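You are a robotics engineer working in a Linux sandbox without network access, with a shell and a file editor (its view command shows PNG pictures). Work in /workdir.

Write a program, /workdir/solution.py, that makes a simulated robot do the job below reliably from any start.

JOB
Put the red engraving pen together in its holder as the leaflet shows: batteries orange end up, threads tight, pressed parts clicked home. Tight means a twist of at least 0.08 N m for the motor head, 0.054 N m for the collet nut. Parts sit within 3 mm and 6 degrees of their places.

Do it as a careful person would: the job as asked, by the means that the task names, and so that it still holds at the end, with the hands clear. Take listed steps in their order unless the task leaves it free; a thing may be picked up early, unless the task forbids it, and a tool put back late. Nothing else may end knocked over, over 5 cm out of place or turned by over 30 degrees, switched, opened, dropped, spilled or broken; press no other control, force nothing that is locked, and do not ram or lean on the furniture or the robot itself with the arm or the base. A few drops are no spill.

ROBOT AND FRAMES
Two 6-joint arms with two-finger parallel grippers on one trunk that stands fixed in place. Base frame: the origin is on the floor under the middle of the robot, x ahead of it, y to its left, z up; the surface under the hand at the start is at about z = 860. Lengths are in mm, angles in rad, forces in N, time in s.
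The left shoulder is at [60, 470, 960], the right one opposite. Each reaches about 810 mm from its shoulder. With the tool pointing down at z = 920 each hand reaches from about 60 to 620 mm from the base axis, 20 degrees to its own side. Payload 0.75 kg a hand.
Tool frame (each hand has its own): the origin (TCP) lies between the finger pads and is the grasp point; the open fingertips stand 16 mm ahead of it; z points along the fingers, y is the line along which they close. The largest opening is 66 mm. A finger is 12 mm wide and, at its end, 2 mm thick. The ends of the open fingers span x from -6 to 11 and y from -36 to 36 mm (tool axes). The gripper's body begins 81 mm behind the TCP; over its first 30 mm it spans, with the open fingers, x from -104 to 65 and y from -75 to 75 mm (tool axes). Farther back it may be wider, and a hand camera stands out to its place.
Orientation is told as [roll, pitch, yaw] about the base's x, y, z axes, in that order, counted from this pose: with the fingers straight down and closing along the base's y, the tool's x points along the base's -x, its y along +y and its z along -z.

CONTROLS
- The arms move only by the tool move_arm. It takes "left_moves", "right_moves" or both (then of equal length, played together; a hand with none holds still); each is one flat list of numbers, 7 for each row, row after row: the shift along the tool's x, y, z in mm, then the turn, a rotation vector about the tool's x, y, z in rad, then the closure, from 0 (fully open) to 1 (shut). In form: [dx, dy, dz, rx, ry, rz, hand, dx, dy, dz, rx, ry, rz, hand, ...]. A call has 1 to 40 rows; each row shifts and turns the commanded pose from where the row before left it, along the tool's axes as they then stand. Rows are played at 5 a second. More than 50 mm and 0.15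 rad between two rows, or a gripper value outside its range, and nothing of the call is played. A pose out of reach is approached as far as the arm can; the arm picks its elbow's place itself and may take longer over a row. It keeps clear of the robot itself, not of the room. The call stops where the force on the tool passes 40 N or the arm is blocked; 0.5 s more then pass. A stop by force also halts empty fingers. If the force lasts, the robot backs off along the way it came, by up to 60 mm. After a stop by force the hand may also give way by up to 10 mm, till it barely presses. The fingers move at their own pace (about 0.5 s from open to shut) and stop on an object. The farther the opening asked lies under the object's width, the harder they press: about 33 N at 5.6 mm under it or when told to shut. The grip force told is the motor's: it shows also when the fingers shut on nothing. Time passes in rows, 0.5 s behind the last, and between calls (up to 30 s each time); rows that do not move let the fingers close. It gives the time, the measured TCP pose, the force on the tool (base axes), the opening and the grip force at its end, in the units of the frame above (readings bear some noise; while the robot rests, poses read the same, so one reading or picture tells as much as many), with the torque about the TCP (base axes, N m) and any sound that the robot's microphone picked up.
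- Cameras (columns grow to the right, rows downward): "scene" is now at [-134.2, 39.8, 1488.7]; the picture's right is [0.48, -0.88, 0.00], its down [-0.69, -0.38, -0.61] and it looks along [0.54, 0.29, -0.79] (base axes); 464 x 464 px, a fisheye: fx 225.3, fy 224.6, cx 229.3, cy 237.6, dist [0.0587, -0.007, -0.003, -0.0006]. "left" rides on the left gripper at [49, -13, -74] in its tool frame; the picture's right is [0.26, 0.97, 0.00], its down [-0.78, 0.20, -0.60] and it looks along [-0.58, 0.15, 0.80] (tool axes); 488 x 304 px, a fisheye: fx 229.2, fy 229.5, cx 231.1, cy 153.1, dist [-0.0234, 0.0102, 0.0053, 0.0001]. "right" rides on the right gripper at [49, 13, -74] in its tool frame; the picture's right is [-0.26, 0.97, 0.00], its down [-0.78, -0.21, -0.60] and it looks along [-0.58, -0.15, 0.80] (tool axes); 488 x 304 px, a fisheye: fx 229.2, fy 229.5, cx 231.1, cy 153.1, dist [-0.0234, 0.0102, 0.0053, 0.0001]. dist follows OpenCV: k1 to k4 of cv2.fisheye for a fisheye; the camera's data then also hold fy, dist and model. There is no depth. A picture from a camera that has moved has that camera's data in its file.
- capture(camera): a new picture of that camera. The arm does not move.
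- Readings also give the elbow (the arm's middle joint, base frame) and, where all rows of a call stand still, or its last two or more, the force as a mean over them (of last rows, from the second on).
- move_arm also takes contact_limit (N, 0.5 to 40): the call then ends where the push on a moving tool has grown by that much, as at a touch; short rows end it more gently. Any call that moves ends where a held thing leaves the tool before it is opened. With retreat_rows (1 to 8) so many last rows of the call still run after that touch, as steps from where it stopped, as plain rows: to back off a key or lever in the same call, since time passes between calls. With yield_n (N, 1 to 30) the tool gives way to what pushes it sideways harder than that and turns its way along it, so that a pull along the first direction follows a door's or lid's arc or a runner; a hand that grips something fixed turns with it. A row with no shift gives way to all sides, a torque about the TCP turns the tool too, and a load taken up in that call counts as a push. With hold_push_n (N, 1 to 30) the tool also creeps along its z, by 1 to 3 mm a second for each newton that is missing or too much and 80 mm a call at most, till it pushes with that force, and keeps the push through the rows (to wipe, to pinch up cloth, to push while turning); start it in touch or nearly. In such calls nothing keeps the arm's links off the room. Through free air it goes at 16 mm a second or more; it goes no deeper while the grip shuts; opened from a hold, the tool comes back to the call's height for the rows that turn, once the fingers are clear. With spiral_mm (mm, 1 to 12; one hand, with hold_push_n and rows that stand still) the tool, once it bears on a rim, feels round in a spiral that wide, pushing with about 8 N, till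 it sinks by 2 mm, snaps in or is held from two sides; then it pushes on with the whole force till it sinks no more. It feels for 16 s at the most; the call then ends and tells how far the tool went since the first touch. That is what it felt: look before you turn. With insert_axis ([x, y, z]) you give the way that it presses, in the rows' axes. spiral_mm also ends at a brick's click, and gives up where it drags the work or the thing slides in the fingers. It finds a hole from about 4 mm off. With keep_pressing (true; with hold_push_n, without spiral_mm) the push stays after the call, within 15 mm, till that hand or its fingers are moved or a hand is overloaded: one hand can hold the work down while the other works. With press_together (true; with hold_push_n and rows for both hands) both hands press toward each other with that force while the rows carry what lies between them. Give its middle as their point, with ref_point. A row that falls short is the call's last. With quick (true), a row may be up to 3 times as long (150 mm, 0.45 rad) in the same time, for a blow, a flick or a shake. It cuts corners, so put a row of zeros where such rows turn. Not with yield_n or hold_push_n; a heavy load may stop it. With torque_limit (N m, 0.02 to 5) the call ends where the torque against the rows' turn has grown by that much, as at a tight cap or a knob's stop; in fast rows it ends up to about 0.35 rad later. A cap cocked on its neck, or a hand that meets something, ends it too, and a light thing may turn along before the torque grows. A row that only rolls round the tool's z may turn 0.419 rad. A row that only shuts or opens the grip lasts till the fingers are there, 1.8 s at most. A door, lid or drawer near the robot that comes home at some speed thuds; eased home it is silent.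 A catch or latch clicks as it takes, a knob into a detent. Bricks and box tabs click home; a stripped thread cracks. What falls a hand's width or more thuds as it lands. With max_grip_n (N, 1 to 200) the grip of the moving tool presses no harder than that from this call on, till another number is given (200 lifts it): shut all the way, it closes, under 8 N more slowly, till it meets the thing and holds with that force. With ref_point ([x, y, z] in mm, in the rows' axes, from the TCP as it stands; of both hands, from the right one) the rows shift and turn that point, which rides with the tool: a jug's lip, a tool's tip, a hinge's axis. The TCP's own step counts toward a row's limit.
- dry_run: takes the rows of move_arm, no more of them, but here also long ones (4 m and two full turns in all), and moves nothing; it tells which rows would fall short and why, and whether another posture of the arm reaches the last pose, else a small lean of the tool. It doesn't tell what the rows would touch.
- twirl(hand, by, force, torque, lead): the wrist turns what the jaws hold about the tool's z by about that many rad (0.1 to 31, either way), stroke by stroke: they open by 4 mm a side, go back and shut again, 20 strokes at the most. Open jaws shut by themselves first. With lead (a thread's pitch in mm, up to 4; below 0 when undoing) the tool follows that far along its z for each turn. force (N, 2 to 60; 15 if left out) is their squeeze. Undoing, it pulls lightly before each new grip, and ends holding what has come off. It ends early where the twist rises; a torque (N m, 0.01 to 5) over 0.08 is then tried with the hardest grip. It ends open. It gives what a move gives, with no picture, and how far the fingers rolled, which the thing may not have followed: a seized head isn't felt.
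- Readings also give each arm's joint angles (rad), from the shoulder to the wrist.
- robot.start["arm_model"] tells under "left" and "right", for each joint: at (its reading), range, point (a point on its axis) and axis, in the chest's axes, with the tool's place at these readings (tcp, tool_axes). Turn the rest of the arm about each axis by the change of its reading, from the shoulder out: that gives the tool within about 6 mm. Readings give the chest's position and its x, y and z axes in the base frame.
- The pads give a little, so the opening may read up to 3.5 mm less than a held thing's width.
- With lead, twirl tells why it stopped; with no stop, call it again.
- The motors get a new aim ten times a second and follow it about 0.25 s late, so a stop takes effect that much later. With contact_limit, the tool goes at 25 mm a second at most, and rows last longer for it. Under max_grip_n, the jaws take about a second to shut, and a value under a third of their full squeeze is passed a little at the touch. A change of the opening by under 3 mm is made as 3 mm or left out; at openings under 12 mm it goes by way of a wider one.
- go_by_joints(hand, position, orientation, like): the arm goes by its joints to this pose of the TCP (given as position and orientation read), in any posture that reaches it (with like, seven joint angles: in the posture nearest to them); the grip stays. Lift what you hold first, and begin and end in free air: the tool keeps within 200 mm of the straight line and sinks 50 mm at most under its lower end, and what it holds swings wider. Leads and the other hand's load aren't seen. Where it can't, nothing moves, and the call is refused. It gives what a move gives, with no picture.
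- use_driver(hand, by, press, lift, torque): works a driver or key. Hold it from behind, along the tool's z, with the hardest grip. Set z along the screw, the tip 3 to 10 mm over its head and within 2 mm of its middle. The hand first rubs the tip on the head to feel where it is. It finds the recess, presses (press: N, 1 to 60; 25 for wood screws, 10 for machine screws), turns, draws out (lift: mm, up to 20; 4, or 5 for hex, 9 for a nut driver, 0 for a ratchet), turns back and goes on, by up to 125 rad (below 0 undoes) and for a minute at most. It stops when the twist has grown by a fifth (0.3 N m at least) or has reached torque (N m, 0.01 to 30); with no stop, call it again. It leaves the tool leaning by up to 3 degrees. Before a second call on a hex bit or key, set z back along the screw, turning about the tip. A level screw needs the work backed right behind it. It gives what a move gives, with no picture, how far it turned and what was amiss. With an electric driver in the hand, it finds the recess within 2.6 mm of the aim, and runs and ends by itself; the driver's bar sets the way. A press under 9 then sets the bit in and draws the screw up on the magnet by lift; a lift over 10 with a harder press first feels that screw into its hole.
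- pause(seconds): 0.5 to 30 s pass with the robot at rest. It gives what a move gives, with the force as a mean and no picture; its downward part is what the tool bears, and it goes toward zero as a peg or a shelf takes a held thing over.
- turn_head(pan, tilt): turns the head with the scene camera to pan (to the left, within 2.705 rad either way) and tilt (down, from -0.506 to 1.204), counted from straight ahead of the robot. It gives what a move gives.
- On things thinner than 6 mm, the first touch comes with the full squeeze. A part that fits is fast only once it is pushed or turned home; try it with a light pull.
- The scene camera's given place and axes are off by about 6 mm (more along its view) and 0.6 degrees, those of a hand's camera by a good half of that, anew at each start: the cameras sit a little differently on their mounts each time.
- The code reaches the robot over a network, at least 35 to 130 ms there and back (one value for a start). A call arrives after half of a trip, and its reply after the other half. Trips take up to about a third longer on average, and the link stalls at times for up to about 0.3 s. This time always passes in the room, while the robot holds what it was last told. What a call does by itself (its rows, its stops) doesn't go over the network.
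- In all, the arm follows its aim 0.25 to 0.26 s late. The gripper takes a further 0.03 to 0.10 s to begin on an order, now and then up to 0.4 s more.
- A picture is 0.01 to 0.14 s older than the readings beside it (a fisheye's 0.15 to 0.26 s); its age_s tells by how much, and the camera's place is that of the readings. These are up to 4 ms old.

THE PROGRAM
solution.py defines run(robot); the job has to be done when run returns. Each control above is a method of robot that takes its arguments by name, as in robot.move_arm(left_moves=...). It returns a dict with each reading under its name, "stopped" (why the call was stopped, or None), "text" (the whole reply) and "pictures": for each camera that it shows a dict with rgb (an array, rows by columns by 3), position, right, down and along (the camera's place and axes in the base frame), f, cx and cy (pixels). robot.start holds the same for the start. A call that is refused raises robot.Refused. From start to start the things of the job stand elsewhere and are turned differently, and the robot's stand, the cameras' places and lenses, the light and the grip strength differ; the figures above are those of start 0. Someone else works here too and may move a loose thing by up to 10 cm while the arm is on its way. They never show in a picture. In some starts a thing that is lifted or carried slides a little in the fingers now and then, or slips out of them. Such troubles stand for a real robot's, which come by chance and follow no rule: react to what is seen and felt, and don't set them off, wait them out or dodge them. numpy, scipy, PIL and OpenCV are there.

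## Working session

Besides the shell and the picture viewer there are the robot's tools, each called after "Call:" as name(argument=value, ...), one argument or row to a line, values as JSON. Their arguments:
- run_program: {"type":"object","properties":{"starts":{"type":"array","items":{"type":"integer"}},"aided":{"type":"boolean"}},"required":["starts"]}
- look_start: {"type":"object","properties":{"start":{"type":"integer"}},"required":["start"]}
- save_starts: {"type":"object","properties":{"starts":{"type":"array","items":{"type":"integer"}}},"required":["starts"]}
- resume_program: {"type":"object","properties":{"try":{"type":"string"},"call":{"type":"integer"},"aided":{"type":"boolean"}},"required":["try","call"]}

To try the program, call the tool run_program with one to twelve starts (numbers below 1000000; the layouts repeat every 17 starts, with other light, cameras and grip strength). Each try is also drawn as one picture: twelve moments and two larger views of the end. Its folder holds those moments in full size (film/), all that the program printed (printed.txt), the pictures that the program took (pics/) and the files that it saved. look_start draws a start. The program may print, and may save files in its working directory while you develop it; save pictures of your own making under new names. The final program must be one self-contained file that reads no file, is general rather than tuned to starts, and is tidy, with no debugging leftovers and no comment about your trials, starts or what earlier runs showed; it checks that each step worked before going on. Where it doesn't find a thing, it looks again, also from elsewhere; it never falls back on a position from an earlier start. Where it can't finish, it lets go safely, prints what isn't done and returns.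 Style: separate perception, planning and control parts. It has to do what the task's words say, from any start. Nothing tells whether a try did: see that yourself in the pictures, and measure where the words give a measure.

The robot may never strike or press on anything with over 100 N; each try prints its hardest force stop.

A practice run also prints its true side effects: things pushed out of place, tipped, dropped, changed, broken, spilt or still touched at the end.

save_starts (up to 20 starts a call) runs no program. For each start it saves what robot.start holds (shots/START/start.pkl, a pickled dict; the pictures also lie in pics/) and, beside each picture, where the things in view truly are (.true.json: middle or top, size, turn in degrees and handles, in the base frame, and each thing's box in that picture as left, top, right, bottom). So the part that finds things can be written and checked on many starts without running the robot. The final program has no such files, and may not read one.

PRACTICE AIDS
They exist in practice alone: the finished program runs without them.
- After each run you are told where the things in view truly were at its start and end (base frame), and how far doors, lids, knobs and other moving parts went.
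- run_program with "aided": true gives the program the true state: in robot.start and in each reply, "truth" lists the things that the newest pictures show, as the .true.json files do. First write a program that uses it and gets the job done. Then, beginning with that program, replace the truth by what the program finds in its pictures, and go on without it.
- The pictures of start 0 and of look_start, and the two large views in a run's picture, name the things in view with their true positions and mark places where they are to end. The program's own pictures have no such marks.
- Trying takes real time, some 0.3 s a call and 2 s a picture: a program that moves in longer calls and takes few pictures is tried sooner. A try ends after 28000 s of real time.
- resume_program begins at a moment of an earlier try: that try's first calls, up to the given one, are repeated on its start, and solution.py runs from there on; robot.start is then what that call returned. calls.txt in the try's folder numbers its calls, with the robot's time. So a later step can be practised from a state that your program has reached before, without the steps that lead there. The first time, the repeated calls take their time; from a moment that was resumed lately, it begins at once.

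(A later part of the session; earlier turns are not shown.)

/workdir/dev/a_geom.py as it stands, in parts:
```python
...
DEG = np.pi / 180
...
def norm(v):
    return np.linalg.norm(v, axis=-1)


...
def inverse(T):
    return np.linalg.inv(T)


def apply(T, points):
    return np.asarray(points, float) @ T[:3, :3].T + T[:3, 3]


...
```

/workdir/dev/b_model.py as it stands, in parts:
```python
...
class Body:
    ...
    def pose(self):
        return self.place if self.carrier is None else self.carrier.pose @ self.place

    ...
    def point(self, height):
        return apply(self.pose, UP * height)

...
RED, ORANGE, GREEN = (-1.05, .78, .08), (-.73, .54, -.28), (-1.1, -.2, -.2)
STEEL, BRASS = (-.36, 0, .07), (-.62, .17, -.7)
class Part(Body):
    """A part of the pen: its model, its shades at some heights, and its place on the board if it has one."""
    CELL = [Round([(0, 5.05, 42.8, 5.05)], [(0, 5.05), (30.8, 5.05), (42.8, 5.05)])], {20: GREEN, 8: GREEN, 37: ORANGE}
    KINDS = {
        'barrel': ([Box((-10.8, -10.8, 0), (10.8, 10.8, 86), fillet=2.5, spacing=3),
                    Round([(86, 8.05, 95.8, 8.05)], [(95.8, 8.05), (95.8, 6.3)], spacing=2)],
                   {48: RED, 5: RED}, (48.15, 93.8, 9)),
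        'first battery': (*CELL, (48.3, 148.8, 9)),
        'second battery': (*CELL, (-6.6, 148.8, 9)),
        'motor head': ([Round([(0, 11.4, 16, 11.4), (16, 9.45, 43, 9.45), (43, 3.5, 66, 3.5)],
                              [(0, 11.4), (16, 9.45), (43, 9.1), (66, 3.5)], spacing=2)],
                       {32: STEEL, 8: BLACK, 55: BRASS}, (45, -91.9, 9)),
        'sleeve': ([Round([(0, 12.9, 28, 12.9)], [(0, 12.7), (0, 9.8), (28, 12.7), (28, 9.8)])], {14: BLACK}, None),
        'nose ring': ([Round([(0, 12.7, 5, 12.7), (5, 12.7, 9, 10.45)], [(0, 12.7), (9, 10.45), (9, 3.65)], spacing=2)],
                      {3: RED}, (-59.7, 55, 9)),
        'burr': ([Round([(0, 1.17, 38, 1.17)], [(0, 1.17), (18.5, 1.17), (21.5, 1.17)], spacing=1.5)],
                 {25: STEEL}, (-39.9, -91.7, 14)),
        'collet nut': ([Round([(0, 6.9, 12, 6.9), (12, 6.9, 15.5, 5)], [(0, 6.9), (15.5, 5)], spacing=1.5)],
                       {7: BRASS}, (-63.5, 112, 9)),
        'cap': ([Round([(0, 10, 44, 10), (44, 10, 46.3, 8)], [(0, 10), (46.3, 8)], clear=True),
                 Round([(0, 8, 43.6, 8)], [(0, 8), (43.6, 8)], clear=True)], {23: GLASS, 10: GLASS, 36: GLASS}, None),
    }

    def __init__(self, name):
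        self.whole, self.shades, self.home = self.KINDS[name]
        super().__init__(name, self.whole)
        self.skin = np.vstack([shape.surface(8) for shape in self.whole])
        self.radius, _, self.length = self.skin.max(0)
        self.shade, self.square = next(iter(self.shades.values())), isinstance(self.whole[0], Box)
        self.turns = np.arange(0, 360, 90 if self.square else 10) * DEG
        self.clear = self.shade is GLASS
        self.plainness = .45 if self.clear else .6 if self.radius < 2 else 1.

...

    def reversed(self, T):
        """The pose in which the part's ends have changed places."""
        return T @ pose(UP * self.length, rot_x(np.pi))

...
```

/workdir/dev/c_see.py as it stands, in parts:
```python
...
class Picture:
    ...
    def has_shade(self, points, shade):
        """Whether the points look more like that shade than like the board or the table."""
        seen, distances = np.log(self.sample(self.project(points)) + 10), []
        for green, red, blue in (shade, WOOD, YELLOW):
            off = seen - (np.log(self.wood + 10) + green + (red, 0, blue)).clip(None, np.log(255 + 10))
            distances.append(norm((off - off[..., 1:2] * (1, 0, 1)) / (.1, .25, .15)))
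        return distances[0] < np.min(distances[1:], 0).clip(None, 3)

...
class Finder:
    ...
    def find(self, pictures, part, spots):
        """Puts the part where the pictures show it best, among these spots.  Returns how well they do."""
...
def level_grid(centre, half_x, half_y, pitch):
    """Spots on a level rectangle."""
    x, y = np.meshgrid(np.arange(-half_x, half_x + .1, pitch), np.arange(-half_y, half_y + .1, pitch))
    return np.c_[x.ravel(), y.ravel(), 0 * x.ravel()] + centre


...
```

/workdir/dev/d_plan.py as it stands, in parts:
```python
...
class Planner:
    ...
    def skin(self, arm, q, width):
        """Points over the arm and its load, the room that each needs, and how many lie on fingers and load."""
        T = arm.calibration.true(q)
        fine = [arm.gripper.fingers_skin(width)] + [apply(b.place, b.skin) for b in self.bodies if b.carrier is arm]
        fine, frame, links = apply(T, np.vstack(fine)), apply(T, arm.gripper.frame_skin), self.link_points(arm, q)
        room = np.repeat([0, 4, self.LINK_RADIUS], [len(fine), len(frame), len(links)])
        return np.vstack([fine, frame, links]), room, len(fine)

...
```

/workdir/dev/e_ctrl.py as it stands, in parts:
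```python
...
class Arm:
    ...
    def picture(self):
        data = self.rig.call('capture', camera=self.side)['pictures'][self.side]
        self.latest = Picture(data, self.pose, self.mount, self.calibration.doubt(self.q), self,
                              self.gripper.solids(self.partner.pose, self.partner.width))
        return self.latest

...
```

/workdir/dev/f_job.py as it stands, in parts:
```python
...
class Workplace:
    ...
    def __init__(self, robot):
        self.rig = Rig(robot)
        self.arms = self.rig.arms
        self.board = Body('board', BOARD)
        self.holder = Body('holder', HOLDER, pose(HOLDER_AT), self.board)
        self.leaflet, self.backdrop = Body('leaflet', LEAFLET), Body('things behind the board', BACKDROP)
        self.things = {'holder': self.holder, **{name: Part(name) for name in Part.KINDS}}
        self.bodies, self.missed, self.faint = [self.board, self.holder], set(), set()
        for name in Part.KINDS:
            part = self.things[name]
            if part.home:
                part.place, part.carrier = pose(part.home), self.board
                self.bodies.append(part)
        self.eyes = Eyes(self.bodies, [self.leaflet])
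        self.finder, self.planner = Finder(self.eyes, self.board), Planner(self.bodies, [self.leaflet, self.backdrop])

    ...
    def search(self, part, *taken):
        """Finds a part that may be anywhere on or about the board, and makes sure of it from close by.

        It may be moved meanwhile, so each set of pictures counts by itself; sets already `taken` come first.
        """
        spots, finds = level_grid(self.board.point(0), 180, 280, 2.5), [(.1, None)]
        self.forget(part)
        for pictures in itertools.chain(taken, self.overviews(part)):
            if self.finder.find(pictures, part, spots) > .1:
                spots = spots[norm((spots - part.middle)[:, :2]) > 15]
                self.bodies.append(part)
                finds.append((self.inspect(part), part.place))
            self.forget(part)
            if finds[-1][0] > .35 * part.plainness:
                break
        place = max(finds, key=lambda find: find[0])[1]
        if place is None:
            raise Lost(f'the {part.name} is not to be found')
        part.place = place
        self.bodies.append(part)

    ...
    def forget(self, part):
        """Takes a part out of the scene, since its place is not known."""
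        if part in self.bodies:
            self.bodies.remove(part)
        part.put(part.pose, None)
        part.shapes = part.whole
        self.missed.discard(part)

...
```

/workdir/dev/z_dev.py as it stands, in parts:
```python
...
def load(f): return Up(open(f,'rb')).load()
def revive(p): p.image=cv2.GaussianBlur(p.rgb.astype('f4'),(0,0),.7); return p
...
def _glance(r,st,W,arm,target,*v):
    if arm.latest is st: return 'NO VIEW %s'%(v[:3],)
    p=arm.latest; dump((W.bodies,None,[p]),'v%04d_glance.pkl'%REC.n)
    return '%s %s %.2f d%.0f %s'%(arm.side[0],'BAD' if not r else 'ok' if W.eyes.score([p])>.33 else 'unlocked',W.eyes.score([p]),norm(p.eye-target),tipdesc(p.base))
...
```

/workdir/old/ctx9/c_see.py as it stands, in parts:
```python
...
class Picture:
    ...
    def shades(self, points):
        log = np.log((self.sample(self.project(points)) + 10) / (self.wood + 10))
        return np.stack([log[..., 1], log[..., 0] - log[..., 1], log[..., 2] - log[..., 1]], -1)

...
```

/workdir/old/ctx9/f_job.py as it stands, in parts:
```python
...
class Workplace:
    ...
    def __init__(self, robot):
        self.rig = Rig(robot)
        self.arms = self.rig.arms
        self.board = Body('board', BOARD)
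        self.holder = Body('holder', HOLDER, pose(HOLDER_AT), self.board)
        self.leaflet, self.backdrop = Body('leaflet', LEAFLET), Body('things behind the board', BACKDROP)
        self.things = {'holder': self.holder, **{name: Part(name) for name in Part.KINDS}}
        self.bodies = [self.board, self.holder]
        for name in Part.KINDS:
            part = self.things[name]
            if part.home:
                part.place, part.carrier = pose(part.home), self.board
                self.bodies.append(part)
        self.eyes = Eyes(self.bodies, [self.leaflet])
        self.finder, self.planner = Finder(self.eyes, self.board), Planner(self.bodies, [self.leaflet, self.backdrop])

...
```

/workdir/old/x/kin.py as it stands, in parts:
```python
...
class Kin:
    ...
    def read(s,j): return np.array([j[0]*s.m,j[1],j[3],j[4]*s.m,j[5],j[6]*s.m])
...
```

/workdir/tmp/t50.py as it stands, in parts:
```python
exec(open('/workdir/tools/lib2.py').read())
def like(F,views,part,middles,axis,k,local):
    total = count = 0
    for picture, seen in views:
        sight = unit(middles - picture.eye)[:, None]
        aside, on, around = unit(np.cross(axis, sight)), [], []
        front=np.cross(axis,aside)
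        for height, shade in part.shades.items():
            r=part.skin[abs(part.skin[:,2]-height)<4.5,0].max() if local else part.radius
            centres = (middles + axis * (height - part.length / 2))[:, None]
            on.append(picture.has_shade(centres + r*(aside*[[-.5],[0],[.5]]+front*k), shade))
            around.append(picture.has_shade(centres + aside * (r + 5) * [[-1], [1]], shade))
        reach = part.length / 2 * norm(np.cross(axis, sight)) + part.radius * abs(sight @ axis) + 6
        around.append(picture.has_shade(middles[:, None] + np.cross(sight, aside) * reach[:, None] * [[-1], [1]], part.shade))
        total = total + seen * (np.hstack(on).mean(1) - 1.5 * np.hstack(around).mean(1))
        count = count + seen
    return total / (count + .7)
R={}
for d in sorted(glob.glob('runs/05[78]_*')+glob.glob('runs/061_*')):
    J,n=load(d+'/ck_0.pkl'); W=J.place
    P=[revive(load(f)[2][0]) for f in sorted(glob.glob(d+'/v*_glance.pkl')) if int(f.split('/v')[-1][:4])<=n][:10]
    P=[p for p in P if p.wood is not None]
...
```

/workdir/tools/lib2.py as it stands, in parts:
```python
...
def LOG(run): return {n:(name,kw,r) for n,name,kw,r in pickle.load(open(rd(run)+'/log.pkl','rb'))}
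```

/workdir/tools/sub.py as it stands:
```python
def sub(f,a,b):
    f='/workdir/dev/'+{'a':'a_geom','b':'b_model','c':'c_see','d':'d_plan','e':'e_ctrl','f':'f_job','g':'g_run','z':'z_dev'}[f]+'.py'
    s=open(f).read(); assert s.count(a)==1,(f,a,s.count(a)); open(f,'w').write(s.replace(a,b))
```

```bash
cd /workdir && ./pr 63_125 150 | sed -n '/FORCED DROP/,$p' | grep -v glance | sed -n '/STEP 8/,$p' | head -70
```

```text
== STEP 8 cap call 937 t=1432 real 1563
937-937 grasp right t6 h-89 part-tilt 95
946-948 look cap 0.39 r:0.38/0.39[0.4 -1.1 -0.2] mv0.7/0.8
949-950 align [0.2 0. -0.6]
950-952 sink [-0.2 0.1 0.3]
952-953 set_width width 17.7
953-955 look cap 0.37 r:0.38/0.37[-0.3 0. -0.3] mv0.6/0.4
958-959 set_width width 0.0
FORCED DROP
 TRUE clear gua [30.0, -210.0] y176 t90 z[829.0, 856.0];
980-980 find cap 0.16 edge 0.25 rel[162.3 -262.6 10. ] t90 h-168 cpu6
992-992 find cap 0.06 edge 0.16 rel[165. -262.8 9.8] t91 h-178
1019-1019 find cap 0.15 edge 0.22 rel[177.3 -262.6 10. ] t90 h12 cpu8
1034-1034 find cap 0.13 edge 0.16 rel[184. -261.5 9.9] t94 h-0
1034-1034 orient 0.27 0.89 h-2 t95
1055-1055 find cap 0.19 edge 0.23 rel[-154.8 220.1 10. ] t90 h-84 cpu8
1062-1062 find cap 0.00 edge 0.04 rel[-154.8 220.1 10. ] t90 h-84
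1088-1088 find cap 0.09 edge 0.15 rel[7.6 170. 32.7] t90 h168 cpu6
1103-1103 find cap 0.14 edge 0.24 rel[152.5 -67.6 10. ] t90 h-96 cpu8
1120-1120 find cap 0.06 edge 0.13 rel[154. -66.5 9.9] t96 h86
1137-1137 find cap 0.13 edge 0.15 rel[150. -10.1 10. ] t90 h96 cpu6
1147-1147 find cap 0.04 edge 0.17 rel[157.7 2.7 19.4] t91 h-178
1163-1163 find cap 0.16 edge 0.15 rel[167.5 2.4 10. ] t90 h180 cpu7
 TROUBLE 1163 travel the right arm has no clear way
 TROUBLE 1163 travel the right arm has no clear way
 TROUBLE 1173 travel the right arm has no clear way
1173-1173 find cap 0.14 edge 0.20 rel[168.7 4.7 9.9] t87 h177
 TROUBLE 1178 travel the right arm has no clear way
1178-1178 orient 0.44 0.33 h-1 t93
 TROUBLE 1178 grasp no hand can take the cap where it is
1178-1178 grasp right t22 h-0 part-tilt 115
1190-1192 look cap 0.16 r:0.16/0.16[0.1 2. -0.7] mv2.5/1.8
 TROUBLE 1192 approach something seems to have been moved
1213-1213 find_holder [19.7 -0.2 9. ] -4 score 0.45 cpu20
1194-1213 take_stock STOCK missed ['holder'] faint ['motor head'] cpu24
 TROUBLE 1213 grasp no hand can take the cap where it is
1213-1213 grasp right t22 h2 part-tilt 115
1224-1226 look cap 0.08 r:0.08/0.08[0.2 1.1 -0.6] mv2.2/2.4
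 TROUBLE 1226 approach the cap is not where it was
1256-1256 find cap 0.13 edge 0.16 rel[180. -60.1 10. ] t90 h180 cpu5
1269-1269 find cap 0.01 edge 0.05 rel[172.8 -64.5 7.3] t87 h167
 TROUBLE 1272 move the right arm has no clear way
1282-1282 find cap 0.10 edge 0.16 rel[-17.5 2.5 31. ] t90 h84 cpu6
1302-1302 find cap 0.19 edge 0.23 rel[-154.8 225.1 10. ] t90 h-84 cpu7
1309-1309 find cap 0.00 edge 0.04 rel[-154.8 225.1 10. ] t90 h-84
1324-1324 find cap 0.18 edge 0.16 rel[167.5 2.4 10. ] t90 h180 cpu7
 TROUBLE 1324 travel the right arm has no clear way
 TROUBLE 1324 travel the right arm has no clear way
 TROUBLE 1334 travel the right arm has no clear way
1334-1334 find cap 0.14 edge 0.20 rel[168.6 2.1 9.7] t85 h176
 TROUBLE 1339 travel the right arm has no clear way
1339-1339 orient 0.44 0.33 h-3 t95
1364-1364 find cap 0.13 edge 0.19 rel[177.3 -260.1 10. ] t90 h12 cpu7
1379-1379 find cap 0.11 edge 0.15 rel[184.4 -262.8 9.5] t93 h-2
1379-1379 orient 0.26 0.78 h-2 t94
1396-1396 find cap 0.15 edge 0.32 rel[-152.6 -197.4 10. ] t90 h-84 cpu7
1403-1403 find cap 0.00 edge 0.12 rel[-152.6 -197.4 10. ] t90 h-84
1416-1416 find cap 0.15 edge 0.12 rel[-150.2 -279.9 23.1] t0 h-117 cpu5
1423-1423 find cap 0.00 edge 0.03 rel[-150.2 -279.9 23.1] t0 h-117
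 TROUBLE 1423 grasp no hand can take the cap where it is
1423-1423 grasp right t14 h42f part-tilt 105
1429-1431 look cap 0.17 r:0.15/0.17[-2.9 4.5 1.8] mv4.1/5.7
 TROUBLE 1431 approach something seems to have been moved
1433-1453 take_stock STOCK missed ['holder'] faint ['motor head', 'holder'] cpu5
 TROUBLE 1453 grasp no hand can take the cap where it is
1453-1453 grasp right t32 h19 part-tilt 125
1461-1463 look cap 0.14 r:0.14/0.14[0.6 0.5 0.1] mv1.0/0.2
1464-1464 align [0. 0.1 -0.3]
1464-1466 sink [-0.6 -0.1 -0.6]
1466-1467 set_width width 0.0
```

```bash
cd /workdir && for f in $(grep -l "held thing left" runs/05[2-9]_*/printed.txt runs/061_*/printed.txt); do echo "## $f"; grep -E "== STEP|TROUBLE.*held thing left" $f | grep -B1 "held thing" | cut -c1-110; done
echo; python - <<'E'
import re,glob
import numpy as np
for name in ('cap','sleeve','nose ring','collet nut'):
    v=[]
    for f in sorted(glob.glob('/workdir/runs/05[5-9]_*/printed.txt')+glob.glob('/workdir/runs/061_*/printed.txt')):
        L=[(float(m[1]),float(m[2])) for l in open(f) for m in [re.search(r' find %s (\S+) edge (\S+)'%name,l)] if m]
        if L: v.append((f.split('/')[3][1:].replace('start',''),L))
    print(name, ' '.join('%s:%s'%(k,','.join('%.2f/%.2f'%x for x in L[1:]).replace('0.','.')) for k,L in v))
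E
```

```text
## runs/052_start60/printed.txt
== STEP 4 sleeve call 319 t=530 real 712
  TROUBLE 335 travel the right arm stopped short: stopped (right hand): the held thing left the tool; the comm
## runs/055_start84/printed.txt
== STEP 4 sleeve call 346 t=610 real 829
  TROUBLE 361 travel the right arm stopped short: stopped (right hand): the held thing left the tool; the comm
  TROUBLE 416 travel the right arm stopped short: stopped (right hand): the held thing left the tool; the comm
## runs/057_start92/printed.txt
== STEP 7 collet nut call 477 t=754 real 1103
  TROUBLE 551 stroke the left arm stopped short: stopped in row 4 (left hand): the held thing left the tool; t
## runs/061_start122/printed.txt
== STEP 4 sleeve call 438 t=646 real 955
  TROUBLE 455 take a move of the left arm went wrong (stopped in row 10 (left hand): the held thing left the t

cap 55_83:.25/.28 55_84:.24/.23 55_85:.26/.25 55_88:.05/.18,.12/.16,.05/.14,.09/.26,.12/.13,.00/.14,.10/.16 55_89:.23/.24 55_91:.21/.24 55_92:.30/.30 55_97:.26/.27 55_98:.26/.27 55_99:.32/.36 56_60:.22/.19 56_73:.23/.21 56_83:.31/.31 56_84:.26/.25 56_88:.23/.20,.15/.20,.20/.27 56_89:.30/.35 56_92:.33/.35 56_97:.26/.27 57_60:.22/.19 57_73:.23/.21 57_83:.31/.31 57_84:.25/.23 57_88:.23/.21,.15/.17,.22/.25 57_89:.22/.24 57_92:.26/.25 57_97:.26/.27 58_100:.30/.30 58_101:.00/.18,.13/.25,.00/.09,.10/.17,.08/.14,.12/.18,.12/.15,.09/.15 58_102:.26/.25 58_103:.24/.29 58_104:.31/.32 58_105:.19/.16,.18/.19,.21/.19 58_106:.16/.18 58_107:.25/.24 58_108:.29/.32 58_109:.33/.34 58_110:.21/.18 58_111:.28/.28 61_112:.20/.17 61_113:.23/.23 61_114:.28/.28 61_115:.23/.27 61_116:.20/.26 61_117:.33/.35 61_118:.28/.28 61_119:.26/.25 61_120:.28/.32 61_121:.30/.30 61_122:.18/.14,.21/.17,.24/.22 61_123:.28/.28
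sleeve 55_83:.57/.67 55_84:.50/.58,.13/.15,.37/.51 55_85:.52/.60,.25/.21,.09/.31,.35/.38,.55/.64 55_88:.56/.65 55_89:.55/.64 55_91:.51/.58 55_92:.57/.68 55_97:.54/.63 55_98:.40/.54 55_99:.55/.64 56_60:.50/.58 56_73:.49/.56 56_83:.56/.66 56_84:.50/.57 56_88:.56/.65 56_89:.53/.62 56_92:.57/.67 56_97:.55/.64 57_60:.52/.60 57_73:.50/.57 57_83:.57/.67 57_84:.50/.58 57_88:.57/.66 57_89:.51/.59 57_92:.58/.69 57_97:.55/.64 58_100:.53/.61 58_101:.44/.63 58_102:.52/.60 58_103:.53/.61 58_104:.54/.63,.27/.34,.44/.63 58_105:.50/.58 58_106:.49/.56 58_107:.53/.61 58_108:.55/.64 58_109:.52/.60 58_110:.55/.65 58_111:.56/.66 61_112:.46/.52 61_113:.38/.53 61_114:.54/.63 61_115:.22/.19,.17/.19,.00/.04,.13/.16,.20/.17,.15/.15,.00/.02,.15/.13,.00/.02,.14/.08,.50/.57 61_116:.54/.63 61_117:.56/.65 61_118:.43/.62 61_119:.52/.60 61_120:.54/.62 61_121:.52/.61 61_122:.52/.60,.23/.20,.52/.61 61_123:.52/.60
nose ring 58_103:.55/.65 61_112:.39/.70 61_114:.51/.72
collet nut 
```

```bash
cd /workdir && PYTHONPATH=tools python - <<'E'
from sub import sub
sub('c','''            for height, shade in part.shades.items():
                centres = (middles + axis * (height - part.length / 2))[:, None]
                on.append(picture.has_shade(centres + aside * part.radius * [[-.5], [0], [.5]], shade))
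                around.append(picture.has_shade(centres + aside * (part.radius + 5) * [[-1], [1]], shade))
''','''            face = aside * [[-.5], [0], [.5]] + np.cross(axis, aside) * (0 if part.clear else .5)
            for height, shade in part.shades.items():
                centres, radius = (middles + axis * (height - part.length / 2))[:, None], part.radius_at(height)
                on.append(picture.has_shade(centres + face * radius, shade))
                around.append(picture.has_shade(centres + aside * (radius + 5) * [[-1], [1]], shade))
''')
sub('b','''    def reversed(self, T):''','''    def radius_at(self, height):
        return self.skin[abs(self.skin[:, 2] - height) < 4.5, 0].max()

    def reversed(self, T):''')
sub('b','''{3: RED}, (-59.7, 55, 9)),''','''{3: RED}, None),''')
sub('b','''{7: BRASS}, (-63.5, 112, 9)),''','''{7: BRASS}, None),''')
sub('b','''and its place on the board if it has one.''','''and its nest in the board if it has one.''')
sub('b','self.whole, self.shades, self.home = ','self.whole, self.shades, self.nest = ')
sub('f','''            if part.home:
                part.place, part.carrier = pose(part.home), self.board''','''            if part.nest:
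                part.place, part.carrier = pose(part.nest), self.board''')
sub('f','''        It may be moved meanwhile, so each set of pictures counts by itself; sets already `taken` come first.
        """
        spots, finds = level_grid(self.board.point(0), 180, 280, 2.5), [(.1, None)]
''','''        It may be moved meanwhile, so each set of pictures counts by itself; sets already `taken` come first.
        If nothing shows plainly, the best of the weak finds will do, but only once.
        """
        spots, plain = level_grid(self.board.point(0), 180, 280, 2.5), .35 * part.plainness
        finds = [(plain if part in self.guessed else .1, None)]
''')
sub('f','''            if finds[-1][0] > .35 * part.plainness:
                break
        place = max''','''            if finds[-1][0] > plain:
                break
        else:
            self.guessed.add(part)
        place = max''')
sub('f','''        self.bodies, self.missed, self.faint = [self.board, self.holder], set(), set()
''','''        self.bodies = [self.board, self.holder]
        self.missed, self.faint, self.guessed = set(), set(), set()
''')
E
cat > tmp/t51.py <<'E'
exec(open('/workdir/tools/lib2.py').read())
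H={'nose ring':(-59.7, 55, 9),'collet nut':(-63.5, 112, 9)}
for d in sorted(glob.glob('runs/05[78]_*')+glob.glob('runs/061_*'))[int(sys.argv[1])::2]:
    J,n=load(d+'/ck_0.pkl'); W=J.place
    P=[revive(load(f)[2][0]) for f in sorted(glob.glob(d+'/v*_glance.pkl')) if int(f.split('/v')[-1][:4])<=n][:10]
    P=[p for p in P if p.wood is not None]
    for k in ('nose ring','collet nut','cap'): W.forget(W.things[k])
    s=d[5:]
    for k in H:
        part=W.things[k]; t=time.process_time(); m=W.finder.find(P,part,level_grid(W.board.point(0), 180, 280, 2.5)); W.bodies.append(part)
        s+='  %s %.2f %s t%.1f cpu%.0f'%(k[-4:],m,apply(inverse(W.board.pose),part.point(0))-H[k],np.arccos(part.pose[2,2])/DEG,time.process_time()-t)
    print(s,flush=True)
E
export OMP_NUM_THREADS=1; python tmp/t51.py 0 > tmp/o0 & python tmp/t51.py 1 > tmp/o1; wait; sort tmp/o0 tmp/o1
```

```text
057_start60  ring 0.47 [-0.6 -0.4  0. ] t0.0 cpu2   nut 0.50 [ 0.4  0.  -0. ] t0.0 cpu9
057_start73  ring 0.55 [-0.3 -0.1  0. ] t0.0 cpu2   nut 0.35 [0.9 0.4 0. ] t0.0 cpu7
057_start83  ring 0.51 [-0.5 -0.3 -0. ] t0.0 cpu2   nut 0.49 [ 0.5  0.2 -0. ] t0.0 cpu8
057_start84  ring 0.58 [-0.2  0.1  0. ] t0.0 cpu2   nut 0.34 [ 1.2  0.6 -0. ] t0.0 cpu7
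057_start88  ring 0.49 [-0.6 -0.3 -0. ] t0.0 cpu2   nut 0.47 [ 0.5  0.2 -0. ] t0.0 cpu8
057_start89  ring 0.49 [-0.5 -0.2 -0. ] t0.0 cpu2   nut 0.50 [ 0.5  0.2 -0. ] t0.0 cpu8
057_start92  ring 0.51 [0.1 0.4 0. ] t0.0 cpu2   nut 0.33 [-0.8 -1.6  0. ] t0.0 cpu8
057_start97  ring 0.55 [0.1 0.5 0. ] t0.0 cpu2   nut 0.31 [-0.7 -1.5 -0. ] t0.0 cpu8
058_start100  ring 0.57 [-0.3 -0.   0. ] t0.0 cpu2   nut 0.37 [1.  0.5 0. ] t0.0 cpu7
058_start101  ring 0.54 [-0.4 -0.2 -0. ] t0.0 cpu2   nut 0.38 [ 0.7  0.3 -0. ] t0.0 cpu8
058_start102  ring 0.22 [-0.7  2.1 -0. ] t0.0 cpu2   nut 0.55 [ 0.3  0.1 -0. ] t0.0 cpu7
058_start103  ring 0.60 [-0.   0.3 -0. ] t0.0 cpu2   nut 0.29 [-1.  -1.7 -0. ] t0.0 cpu6
058_start104  ring 0.54 [0.1 0.4 0. ] t0.0 cpu2   nut 0.25 [-0.7  0.9 -0. ] t0.0 cpu9
058_start105  ring 0.53 [-0.3  0.   0. ] t0.0 cpu2   nut 0.39 [ 1.   0.5 -0. ] t0.0 cpu9
058_start106  ring 0.56 [-0.1  0.3  0. ] t0.0 cpu2   nut 0.27 [-1.   0.8  0. ] t0.0 cpu9
058_start107  ring 0.57 [0.  0.3 0. ] t0.0 cpu2   nut 0.21 [ 190.3 -382.5   -2.1] t90.0 cpu7
058_start108  ring 0.54 [ 0.1  0.5 -0. ] t0.0 cpu2   nut 0.30 [-0.6  1.  -0. ] t0.0 cpu7
058_start109  ring 0.55 [-0.1  0.2  0. ] t0.0 cpu2   nut 0.33 [1.4 0.7 0. ] t0.0 cpu8
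058_start110  ring 0.48 [-0.6 -0.4 -0. ] t0.0 cpu2   nut 0.54 [ 0.3  0.1 -0. ] t0.0 cpu6
058_start111  ring 0.22 [-0.1 -2.2  0. ] t0.0 cpu2   nut 0.23 [-1.   0.8  0. ] t0.0 cpu9
061_start112  ring 0.46 [0.3 0.6 0. ] t0.0 cpu2   nut 0.29 [-0.3  1.2  0. ] t0.0 cpu8
061_start113  ring 0.43 [0.2 0.6 0. ] t0.0 cpu2   nut 0.25 [-0.4  1.1  0. ] t0.0 cpu6
061_start114  ring 0.57 [-0.4 -0.1 -0. ] t0.0 cpu2   nut 0.39 [0.9 0.4 0. ] t0.0 cpu8
061_start115  ring 0.60 [-0.2  0.1 -0. ] t0.0 cpu2   nut 0.34 [ 1.1  0.6 -0. ] t0.0 cpu9
061_start116  ring 0.23 [-2.4  0.4  0. ] t0.0 cpu2   nut 0.27 [-0.7  1.   0. ] t0.0 cpu9
061_start117  ring 0.55 [-0.4 -0.1 -0. ] t0.0 cpu2   nut 0.39 [ 0.8  0.4 -0. ] t0.0 cpu8
061_start118  ring 0.58 [-0.2  0.1  0. ] t0.0 cpu2   nut 0.34 [ 1.1  0.6 -0. ] t0.0 cpu8
061_start119  ring 0.21 [-0.2 -2.4 -0. ] t0.0 cpu2   nut 0.28 [-1.2  0.6 -0. ] t0.0 cpu7
061_start120  ring 0.57 [0.1 0.4 0. ] t0.0 cpu2   nut 0.24 [-0.7  0.9  0. ] t0.0 cpu7
061_start121  ring 0.27 [ 2.1 -0.1 -0. ] t0.0 cpu2   nut 0.43 [ 0.8  0.4 -0. ] t0.0 cpu7
061_start122  ring 0.53 [-0.1  0.2 -0. ] t0.0 cpu2   nut 0.29 [-1.   0.8 -0. ] t0.0 cpu7
061_start123  ring 0.48 [-0.2  0.2 -0. ] t0.0 cpu2   nut 0.24 [-1.2  0.7 -0. ] t0.0 cpu8
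```

```bash
cd /workdir && grep -n "def search" -A32 old/ctx11/f_job.py | head -50; cat > tmp/t51.py <<'E'
exec(open('/workdir/tools/lib2.py').read())
for d in sorted(glob.glob('runs/05[78]_*')+glob.glob('runs/061_*'))[int(sys.argv[1])::2]:
    J,n=load(d+'/ck_0.pkl'); W=J.place
    P=[revive(load(f)[2][0]) for f in sorted(glob.glob(d+'/v*_glance.pkl')) if int(f.split('/v')[-1][:4])<=n][:10]
    P=[p for p in P if p.wood is not None]
    H={k:W.things[k].middle for k in ('sleeve','nose ring','collet nut','cap')}
    for k in H: W.forget(W.things[k])
    s=d[5:]
    for k in H:
        part=W.things[k]; t=time.process_time(); W.bodies.append(part); m=W.finder.find(P,part,level_grid(W.board.point(0), 180, 280, 2.5))
        s+='  %s %.2f e%.1f t%.0f'%(k[-4:],m,norm(part.middle-H[k]),np.arccos(part.pose[2,2])/DEG)
    print(s,flush=True)
E
export OMP_NUM_THREADS=1; python tmp/t51.py 0 > tmp/o0 & python tmp/t51.py 1 > tmp/o1; wait; sort tmp/o0 tmp/o1
```

```text
129:    def search(self, part, pictures=()):
130-        """Finds a part that may be anywhere on or about the board, and makes sure of it from close by."""
131-        spots, pictures, finds = level_grid(self.board.point(0), 180, 280, 2.5), list(pictures), [(.1, None)]
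132-        for attempt, (x, y) in enumerate(((0, 0), (0, -170), (0, 170), (120, 0), (-100, 0))):
133-            self.forget(part)
134-            target = apply(self.board.pose, (x, y, 15))
135-            for arm in self.arms if attempt or not pictures else ():
136-                pictures += self.glance(arm, target, 0, 5, 260) + self.glance(arm, target, -35 * arm.linkage.mirror, 25, 220)
137-            if self.finder.find(pictures, part, spots) > .1:
138-                spots = spots[norm((spots - part.middle)[:, :2]) > 15]
139-                self.bodies.append(part)
140-                finds.append((self.inspect(part), part.place))
141-                if finds[-1][0] > .35 * part.plainness:
142-                    break
143-        self.forget(part)
144-        place = max(finds, key=lambda find: find[0])[1]
145-        if place is None:
146-            raise Lost(f'the {part.name} is not to be found')
147-        part.place = place
148-        self.bodies.append(part)
149-
150-    def inspect(self, part):
151-        """Finds a part's pose from close by.  Returns how well it shows."""
152-        pictures = self.close_views(part.middle)
153-        merit = self.finder.find(pictures, part, level_grid(part.middle, 12, 12, 1.5))
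154-        if part.clear and merit > .1:
155-            for arm in self.arms:
156-                lengthwise = wrap(2 * (heading(part.pose[:3, 2]) - heading(part.middle - arm.linkage.shoulder))) / 2
157-                pictures += self.glance(arm, part.middle, lengthwise / DEG, 20, 150, pictures)
158-            self.finder.orient(pictures, part)
159-        return merit
160-
161-    def forget(self, part):
057_start60  eeve 0.56 e0.8 t89  ring 0.72 e0.1 t1   nut 0.67 e0.0 t0  cap 0.24 e1.8 t90
057_start73  eeve 0.57 e1.4 t0  ring 0.74 e0.1 t0   nut 0.66 e0.1 t0  cap 0.28 e0.9 t91
057_start83  eeve 0.52 e0.8 t1  ring 0.73 e0.1 t0   nut 0.71 e0.1 t0  cap 0.29 e0.4 t88
057_start84  eeve 0.54 e1.1 t91  ring 0.72 e0.1 t0   nut 0.64 e0.1 t1  cap 0.26 e1.6 t91
057_start88  eeve 0.54 e0.8 t0  ring 0.72 e0.1 t0   nut 0.64 e0.0 t0  cap 0.27 e1.2 t90
057_start89  eeve 0.64 e9.0 t0  ring 0.64 e0.1 t0   nut 0.69 e0.1 t0  cap 0.25 e1.7 t89
057_start92  eeve 0.66 e0.6 t0  ring 0.67 e0.2 t0   nut 0.62 e0.2 t0  cap 0.36 e2.0 t90
057_start97  eeve 0.69 e0.7 t0  ring 0.71 e0.1 t0   nut 0.70 e0.1 t0  cap 0.22 e1.5 t91
058_start100  eeve 0.51 e1.4 t0  ring 0.74 e0.1 t0   nut 0.68 e0.1 t0  cap 0.29 e2.5 t89
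058_start101  eeve 0.47 e1.1 t90  ring 0.74 e0.1 t0   nut 0.64 e0.2 t0  cap 0.25 e286.3 t91
058_start102  eeve 0.58 e3.4 t1  ring 0.71 e0.1 t0   nut 0.68 e0.1 t0  cap 0.29 e1.7 t91
058_start103  eeve 0.65 e0.4 t0  ring 0.75 e0.1 t0   nut 0.68 e0.0 t0  cap 0.27 e1.5 t90
058_start104  eeve 0.67 e1.0 t0  ring 0.70 e0.1 t0   nut 0.69 e0.0 t1  cap 0.33 e0.2 t90
058_start105  eeve 0.54 e0.7 t0  ring 0.67 e0.2 t0   nut 0.65 e0.1 t0  cap 0.23 e1.1 t91
058_start106  eeve 0.52 e1.3 t0  ring 0.69 e0.1 t0   nut 0.64 e0.1 t0  cap 0.20 e1.6 t91
058_start107  eeve 0.63 e0.6 t1  ring 0.74 e0.1 t0   nut 0.62 e0.1 t0  cap 0.25 e2.4 t87
058_start108  eeve 0.67 e1.9 t1  ring 0.70 e0.1 t0   nut 0.67 e0.1 t1  cap 0.26 e1.2 t89
058_start109  eeve 0.68 e0.4 t0  ring 0.69 e0.2 t0   nut 0.62 e0.1 t1  cap 0.34 e0.9 t90
058_start110  eeve 0.54 e0.7 t90  ring 0.70 e0.1 t0   nut 0.65 e0.0 t0  cap 0.25 e1.1 t98
058_start111  eeve 0.60 e0.2 t90  ring 0.63 e0.2 t1   nut 0.59 e0.1 t1  cap 0.30 e0.4 t89
061_start112  eeve 0.51 e1.1 t90  ring 0.67 e0.1 t0   nut 0.66 e0.0 t0  cap 0.14 e2.1 t90
061_start113  eeve 0.56 e1.5 t0  ring 0.59 e0.2 t1   nut 0.53 e0.1 t0  cap 0.16 e2.3 t89
061_start114  eeve 0.67 e1.0 t0  ring 0.73 e0.1 t0   nut 0.68 e0.1 t1  cap 0.22 e0.9 t90
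061_start115  eeve 0.53 e1.7 t90  ring 0.74 e0.1 t0   nut 0.69 e0.1 t0  cap 0.24 e0.4 t90
061_start116  eeve 0.56 e0.9 t0  ring 0.69 e0.1 t1   nut 0.66 e0.1 t1  cap 0.27 e1.5 t91
061_start117  eeve 0.62 e0.8 t0  ring 0.71 e0.1 t0   nut 0.65 e0.1 t0  cap 0.37 e0.4 t90
061_start118  eeve 0.50 e1.3 t91  ring 0.69 e0.1 t0   nut 0.66 e0.1 t0  cap 0.28 e3.1 t91
061_start119  eeve 0.68 e1.7 t0  ring 0.72 e0.1 t0   nut 0.55 e0.1 t1  cap 0.25 e0.5 t91
061_start120  eeve 0.66 e0.9 t0  ring 0.76 e0.1 t0   nut 0.65 e0.1 t0  cap 0.27 e2.0 t89
061_start121  eeve 0.64 e0.4 t0  ring 0.69 e0.1 t0   nut 0.68 e0.0 t1  cap 0.33 e1.0 t90
061_start122  eeve 0.57 e0.3 t0  ring 0.67 e0.1 t0   nut 0.65 e0.2 t1  cap 0.29 e0.6 t90
061_start123  eeve 0.55 e1.7 t1  ring 0.59 e0.3 t1   nut 0.67 e0.1 t1  cap 0.26 e1.0 t91
```

```bash
cd /workdir && PYTHONPATH=tools python - <<'E'
from sub import sub
sub('f','''            if self.finder.find(pictures, part, spots) > .1:
                spots = spots[norm((spots - part.middle)[:, :2]) > 15]
                self.bodies.append(part)
''','''            self.bodies.append(part)
            if self.finder.find(pictures, part, spots) > .1:
                spots = spots[norm((spots - part.middle)[:, :2]) > 15]
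''')
E
grep -E "find sleeve|TRUE.*(sleeve|grip)" runs/057_start89/printed.txt | cut -c1-200; OMP_NUM_THREADS=1 python - <<'E'
exec(open('/workdir/tools/lib2.py').read())
d='runs/057_start89'
J,n=load(d+'/ck_0.pkl'); W=J.place; print(apply(inverse(W.board.pose),W.things['sleeve'].middle))
L=LOG('57_89')
for k in sorted(L)[:70]:
    t=L[k][2].get('truth')
    if t and L[k][0]=='capture':
        print(k,[(x['centre']) for x in t if 'sleeve' in x['name']],end=' ')
E
```

```text
23-23 find sleeve 0.34 edge 0.35 rel[ 118.1 -137.    14. ] t0 h-131 cpu11
28-28 find sleeve 0.51 edge 0.59 rel[ 127.6 -140.4   11.7] t2 h-21
[ 127.6 -140.4   11.7]
3 [[454.0, -198.0, 874.0]] 5 [[454.0, -198.0, 874.0]] 7 [[454.0, -198.0, 874.0]] 9 [[454.0, -198.0, 874.0]] 11 [[454.0, -198.0, 874.0]] 14 [[454.0, -198.0, 874.0]] 16 [[454.0, -198.0, 874.0]] 18 [[454.0, -198.0, 874.0]] 21 [[454.0, -198.0, 874.0]] 23 [[454.0, -198.0, 874.0]] 26 [[454.0, -198.0, 874.0]] 28 [[454.0, -198.0, 874.0]] 31 [[454.0, -198.0, 874.0]] 33 [[454.0, -198.0, 874.0]] 36 [[454.0, -198.0, 874.0]] 39 [[454.0, -198.0, 874.0]] 42 [[454.0, -198.0, 874.0]] 44 [[454.0, -198.0, 874.0]] 49 [[454.0, -198.0, 874.0]] 55 [[454.0, -198.0, 874.0]] 63 [[454.0, -198.0, 874.0]] 64 [[454.0, -198.0, 874.0]] 67 [[454.0, -198.0, 874.0]] 68 [[454.0, -198.0, 874.0]] 
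```

```bash
cd /workdir && ./mk && awk 'length>120{print FILENAME": "FNR": "length}' dev/[a-g]_*.py; grep -l Traceback runs/05[2-9]_*/printed.txt runs/06*/printed.txt; head -c 900 runs/061_start117/calls.txt; grep -c -i "snap\|heard" runs/061_start117/calls.txt; python - <<'E'
import ast,re,collections
src=open('/workdir/solution.py').read(); t=ast.parse(src)
names=set()
for n in ast.walk(t):
    if isinstance(n,(ast.FunctionDef,ast.ClassDef)): names.add(n.name)
    if isinstance(n,ast.Name) and isinstance(n.ctx,ast.Store): names.add(n.id)
    if isinstance(n,ast.Attribute) and isinstance(n.ctx,ast.Store): names.add(n.attr)
    if isinstance(n,ast.arg): names.add(n.arg)
loads=collections.Counter()
for n in ast.walk(t):
    if isinstance(n,ast.Name) and isinstance(n.ctx,ast.Load): loads[n.id]+=1
    if isinstance(n,ast.Attribute) and isinstance(n.ctx,ast.Load): loads[n.attr]+=1
print('never loaded',[n for n in names if not loads[n]])
for f in ast.walk(t):
    if isinstance(f,ast.FunctionDef):
        st={n.id for n in ast.walk(f) if isinstance(n,ast.Name) and isinstance(n.ctx,ast.Store)}|{a.arg for a in f.args.args}
        ld={n.id for n in ast.walk(f) if isinstance(n,ast.Name) and isinstance(n.ctx,ast.Load)}
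        u=st-ld-{'_','self'}
        if u: print(f.name,u)
print('no docstring:',[f.name for f in ast.walk(t) if isinstance(f,(ast.FunctionDef,ast.ClassDef)) and not ast.get_docstring(f) and f.end_lineno-f.lineno>5])
print(len(src.splitlines()))
E
```

```text
dev/b_model.py: 162: 122
dev/b_model.py: 251: 121
dev/b_model.py: 274: 123
dev/c_see.py: 59: 121
dev/c_see.py: 308: 125
dev/c_see.py: 371: 121
dev/c_see.py: 423: 130
dev/c_see.py: 438: 121
dev/c_see.py: 442: 136
dev/c_see.py: 459: 134
dev/c_see.py: 487: 124
dev/d_plan.py: 35: 121
dev/d_plan.py: 153: 122
dev/d_plan.py: 197: 121
dev/d_plan.py: 200: 125
dev/d_plan.py: 267: 123
dev/e_ctrl.py: 123: 123
dev/e_ctrl.py: 144: 121
dev/e_ctrl.py: 170: 122
dev/f_job.py: 184: 124
dev/f_job.py: 185: 136
dev/f_job.py: 207: 126
dev/g_run.py: 125: 134
runs/055_start84/printed.txt
runs/058_start101/printed.txt
1 7.4 s go_by_joints
2 9.2 s go_by_joints
3 9.3 s capture
4 13.2 s go_by_joints
5 14.2 s go_by_joints
6 15.3 s go_by_joints
7 15.4 s capture
8 17.6 s go_by_joints
9 18.6 s go_by_joints
10 19.7 s go_by_joints
11 20.7 s go_by_joints
12 21.9 s go_by_joints
13 23.1 s go_by_joints
14 23.2 s capture
15 25.2 s go_by_joints
16 25.3 s capture
17 27.0 s go_by_joints
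18 28.1 s go_by_joints
19 28.2 s capture
20 31.5 s go_by_joints
21 33.6 s go_by_joints
22 33.9 s capture
23 37.8 s go_by_joints
24 39.0 s go_by_joints
25 39.2 s capture
26 41.7 s go_by_joints
27 43.0 s go_by_joints
28 44.2 s go_by_joints
29 45.4 s go_by_joints
30 46.5 s go_by_joints
31 46.7 s capture
32 49.5 s go_by_joints
33 50.5 s go_by_joints
34 51.6 s go_by_joints
35 52.5 s go_by_joints
36 53.5 s go_by_joints
37 53.6 s capture
38 55.7 s go_by_joints
39 56.7 s go_by_joints
40 57.7 s go_by_joints
41 58.7 s go_by_joints
42 58.9 s capt0
never loaded ['TIP', 'run', '_']
edges {'eye'}
viewpoint {'partner'}
resting_place {'height'}
survey {'name'}
no docstring: ['run', 'edges', 'edges', 'hides', '__init__', '__init__', '__init__', '__init__', 'call', '__init__', '__init__', 'do', 'take', 'put_down', 'gap_of']
2094
```

```bash
cd /workdir && grep -A8 Traceback runs/055_start84/printed.txt runs/058_start101/printed.txt | grep -E "Error" | cut -c1-160; for spec in b_model:162 b_model:251 b_model:274 c_see:59 c_see:308 c_see:371 c_see:423 c_see:438 c_see:442 c_see:459 c_see:487 d_plan:35 d_plan:153 d_plan:197 d_plan:200 d_plan:267 e_ctrl:123 e_ctrl:144 e_ctrl:170 f_job:184 f_job:185 f_job:207 g_run:125; do f=${spec%:*}; n=${spec#*:}; echo "$spec $(sed -n ${n}p dev/$f.py | cut -c1-70)"; done; cat tools/sub.py
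```

```text
b_model:162         return self is other or self.carrier is other or (isinstance(s
b_model:251         self.shapes = [Squashed(self.whole[0], heading(direction @ sel
b_model:274                ((9.33, 3.13, 13.55), (19.22, 23.86, -35.07), 14, 8), (
c_see:59         return np.concatenate([unit(p) * np.sin(angle)[..., None], np.
c_see:308         """Finds the camera's pose within its doubt, from the things t
c_see:371         cells, found = np.unique((spots - spots.min(0, initial=1e4)) /
c_see:423             around.append(picture.has_shade(middles[:, None] + np.cros
c_see:438             keep = (votes > 0) & (np.min([body.distance(middles) for b
c_see:442             found += [(self.merit(pictures, part, T, edges), T) for ed
c_see:459             useful = sorted((picture for picture, seen in views if see
c_see:487             end + disc, end + .7 * disc - axis * min(22, 7 + 8 * np.ta
d_plan:35          Step('collet nut', 'motor head', 'thread', 93.6, [93.6, 66], 
d_plan:153                 margin = min(leaving if a is start else self.TRAVEL_MA
d_plan:197         for aside, lean, away in itertools.product(range(-80, 81, 10),
d_plan:200             if q is not None and all(unit(target - other.eye) @ R @ ar
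d_plan:267         for spot, (height, attitudes) in itertools.product(level_grid(
e_ctrl:123         fault = reply['stopped'] or next((words for words in ('out of 
e_ctrl:144         self.follow([shifted(self.pose, UP * h) for h in height * np.l
e_ctrl:170         """Lowers the tool's own point to the pose's, till it is there
f_job:184             if thing.carrier in (None, self.board) and thing not in se
f_job:185                 if self.eyes.outline(picture, [thing]).trust.sum() > 1
f_job:207             return spread_about(inverse(body.place) @ pose(GRIP_POINT)
g_run:125             if not any(self.enter(arm, part, step, base, at, mouth, de
def sub(f,a,b):
    f='/workdir/dev/'+{'a':'a_geom','b':'b_model','c':'c_see','d':'d_plan','e':'e_ctrl','f':'f_job','g':'g_run','z':'z_dev'}[f]+'.py'
    s=open(f).read(); assert s.count(a)==1,(f,a,s.count(a)); open(f,'w').write(s.replace(a,b))
```

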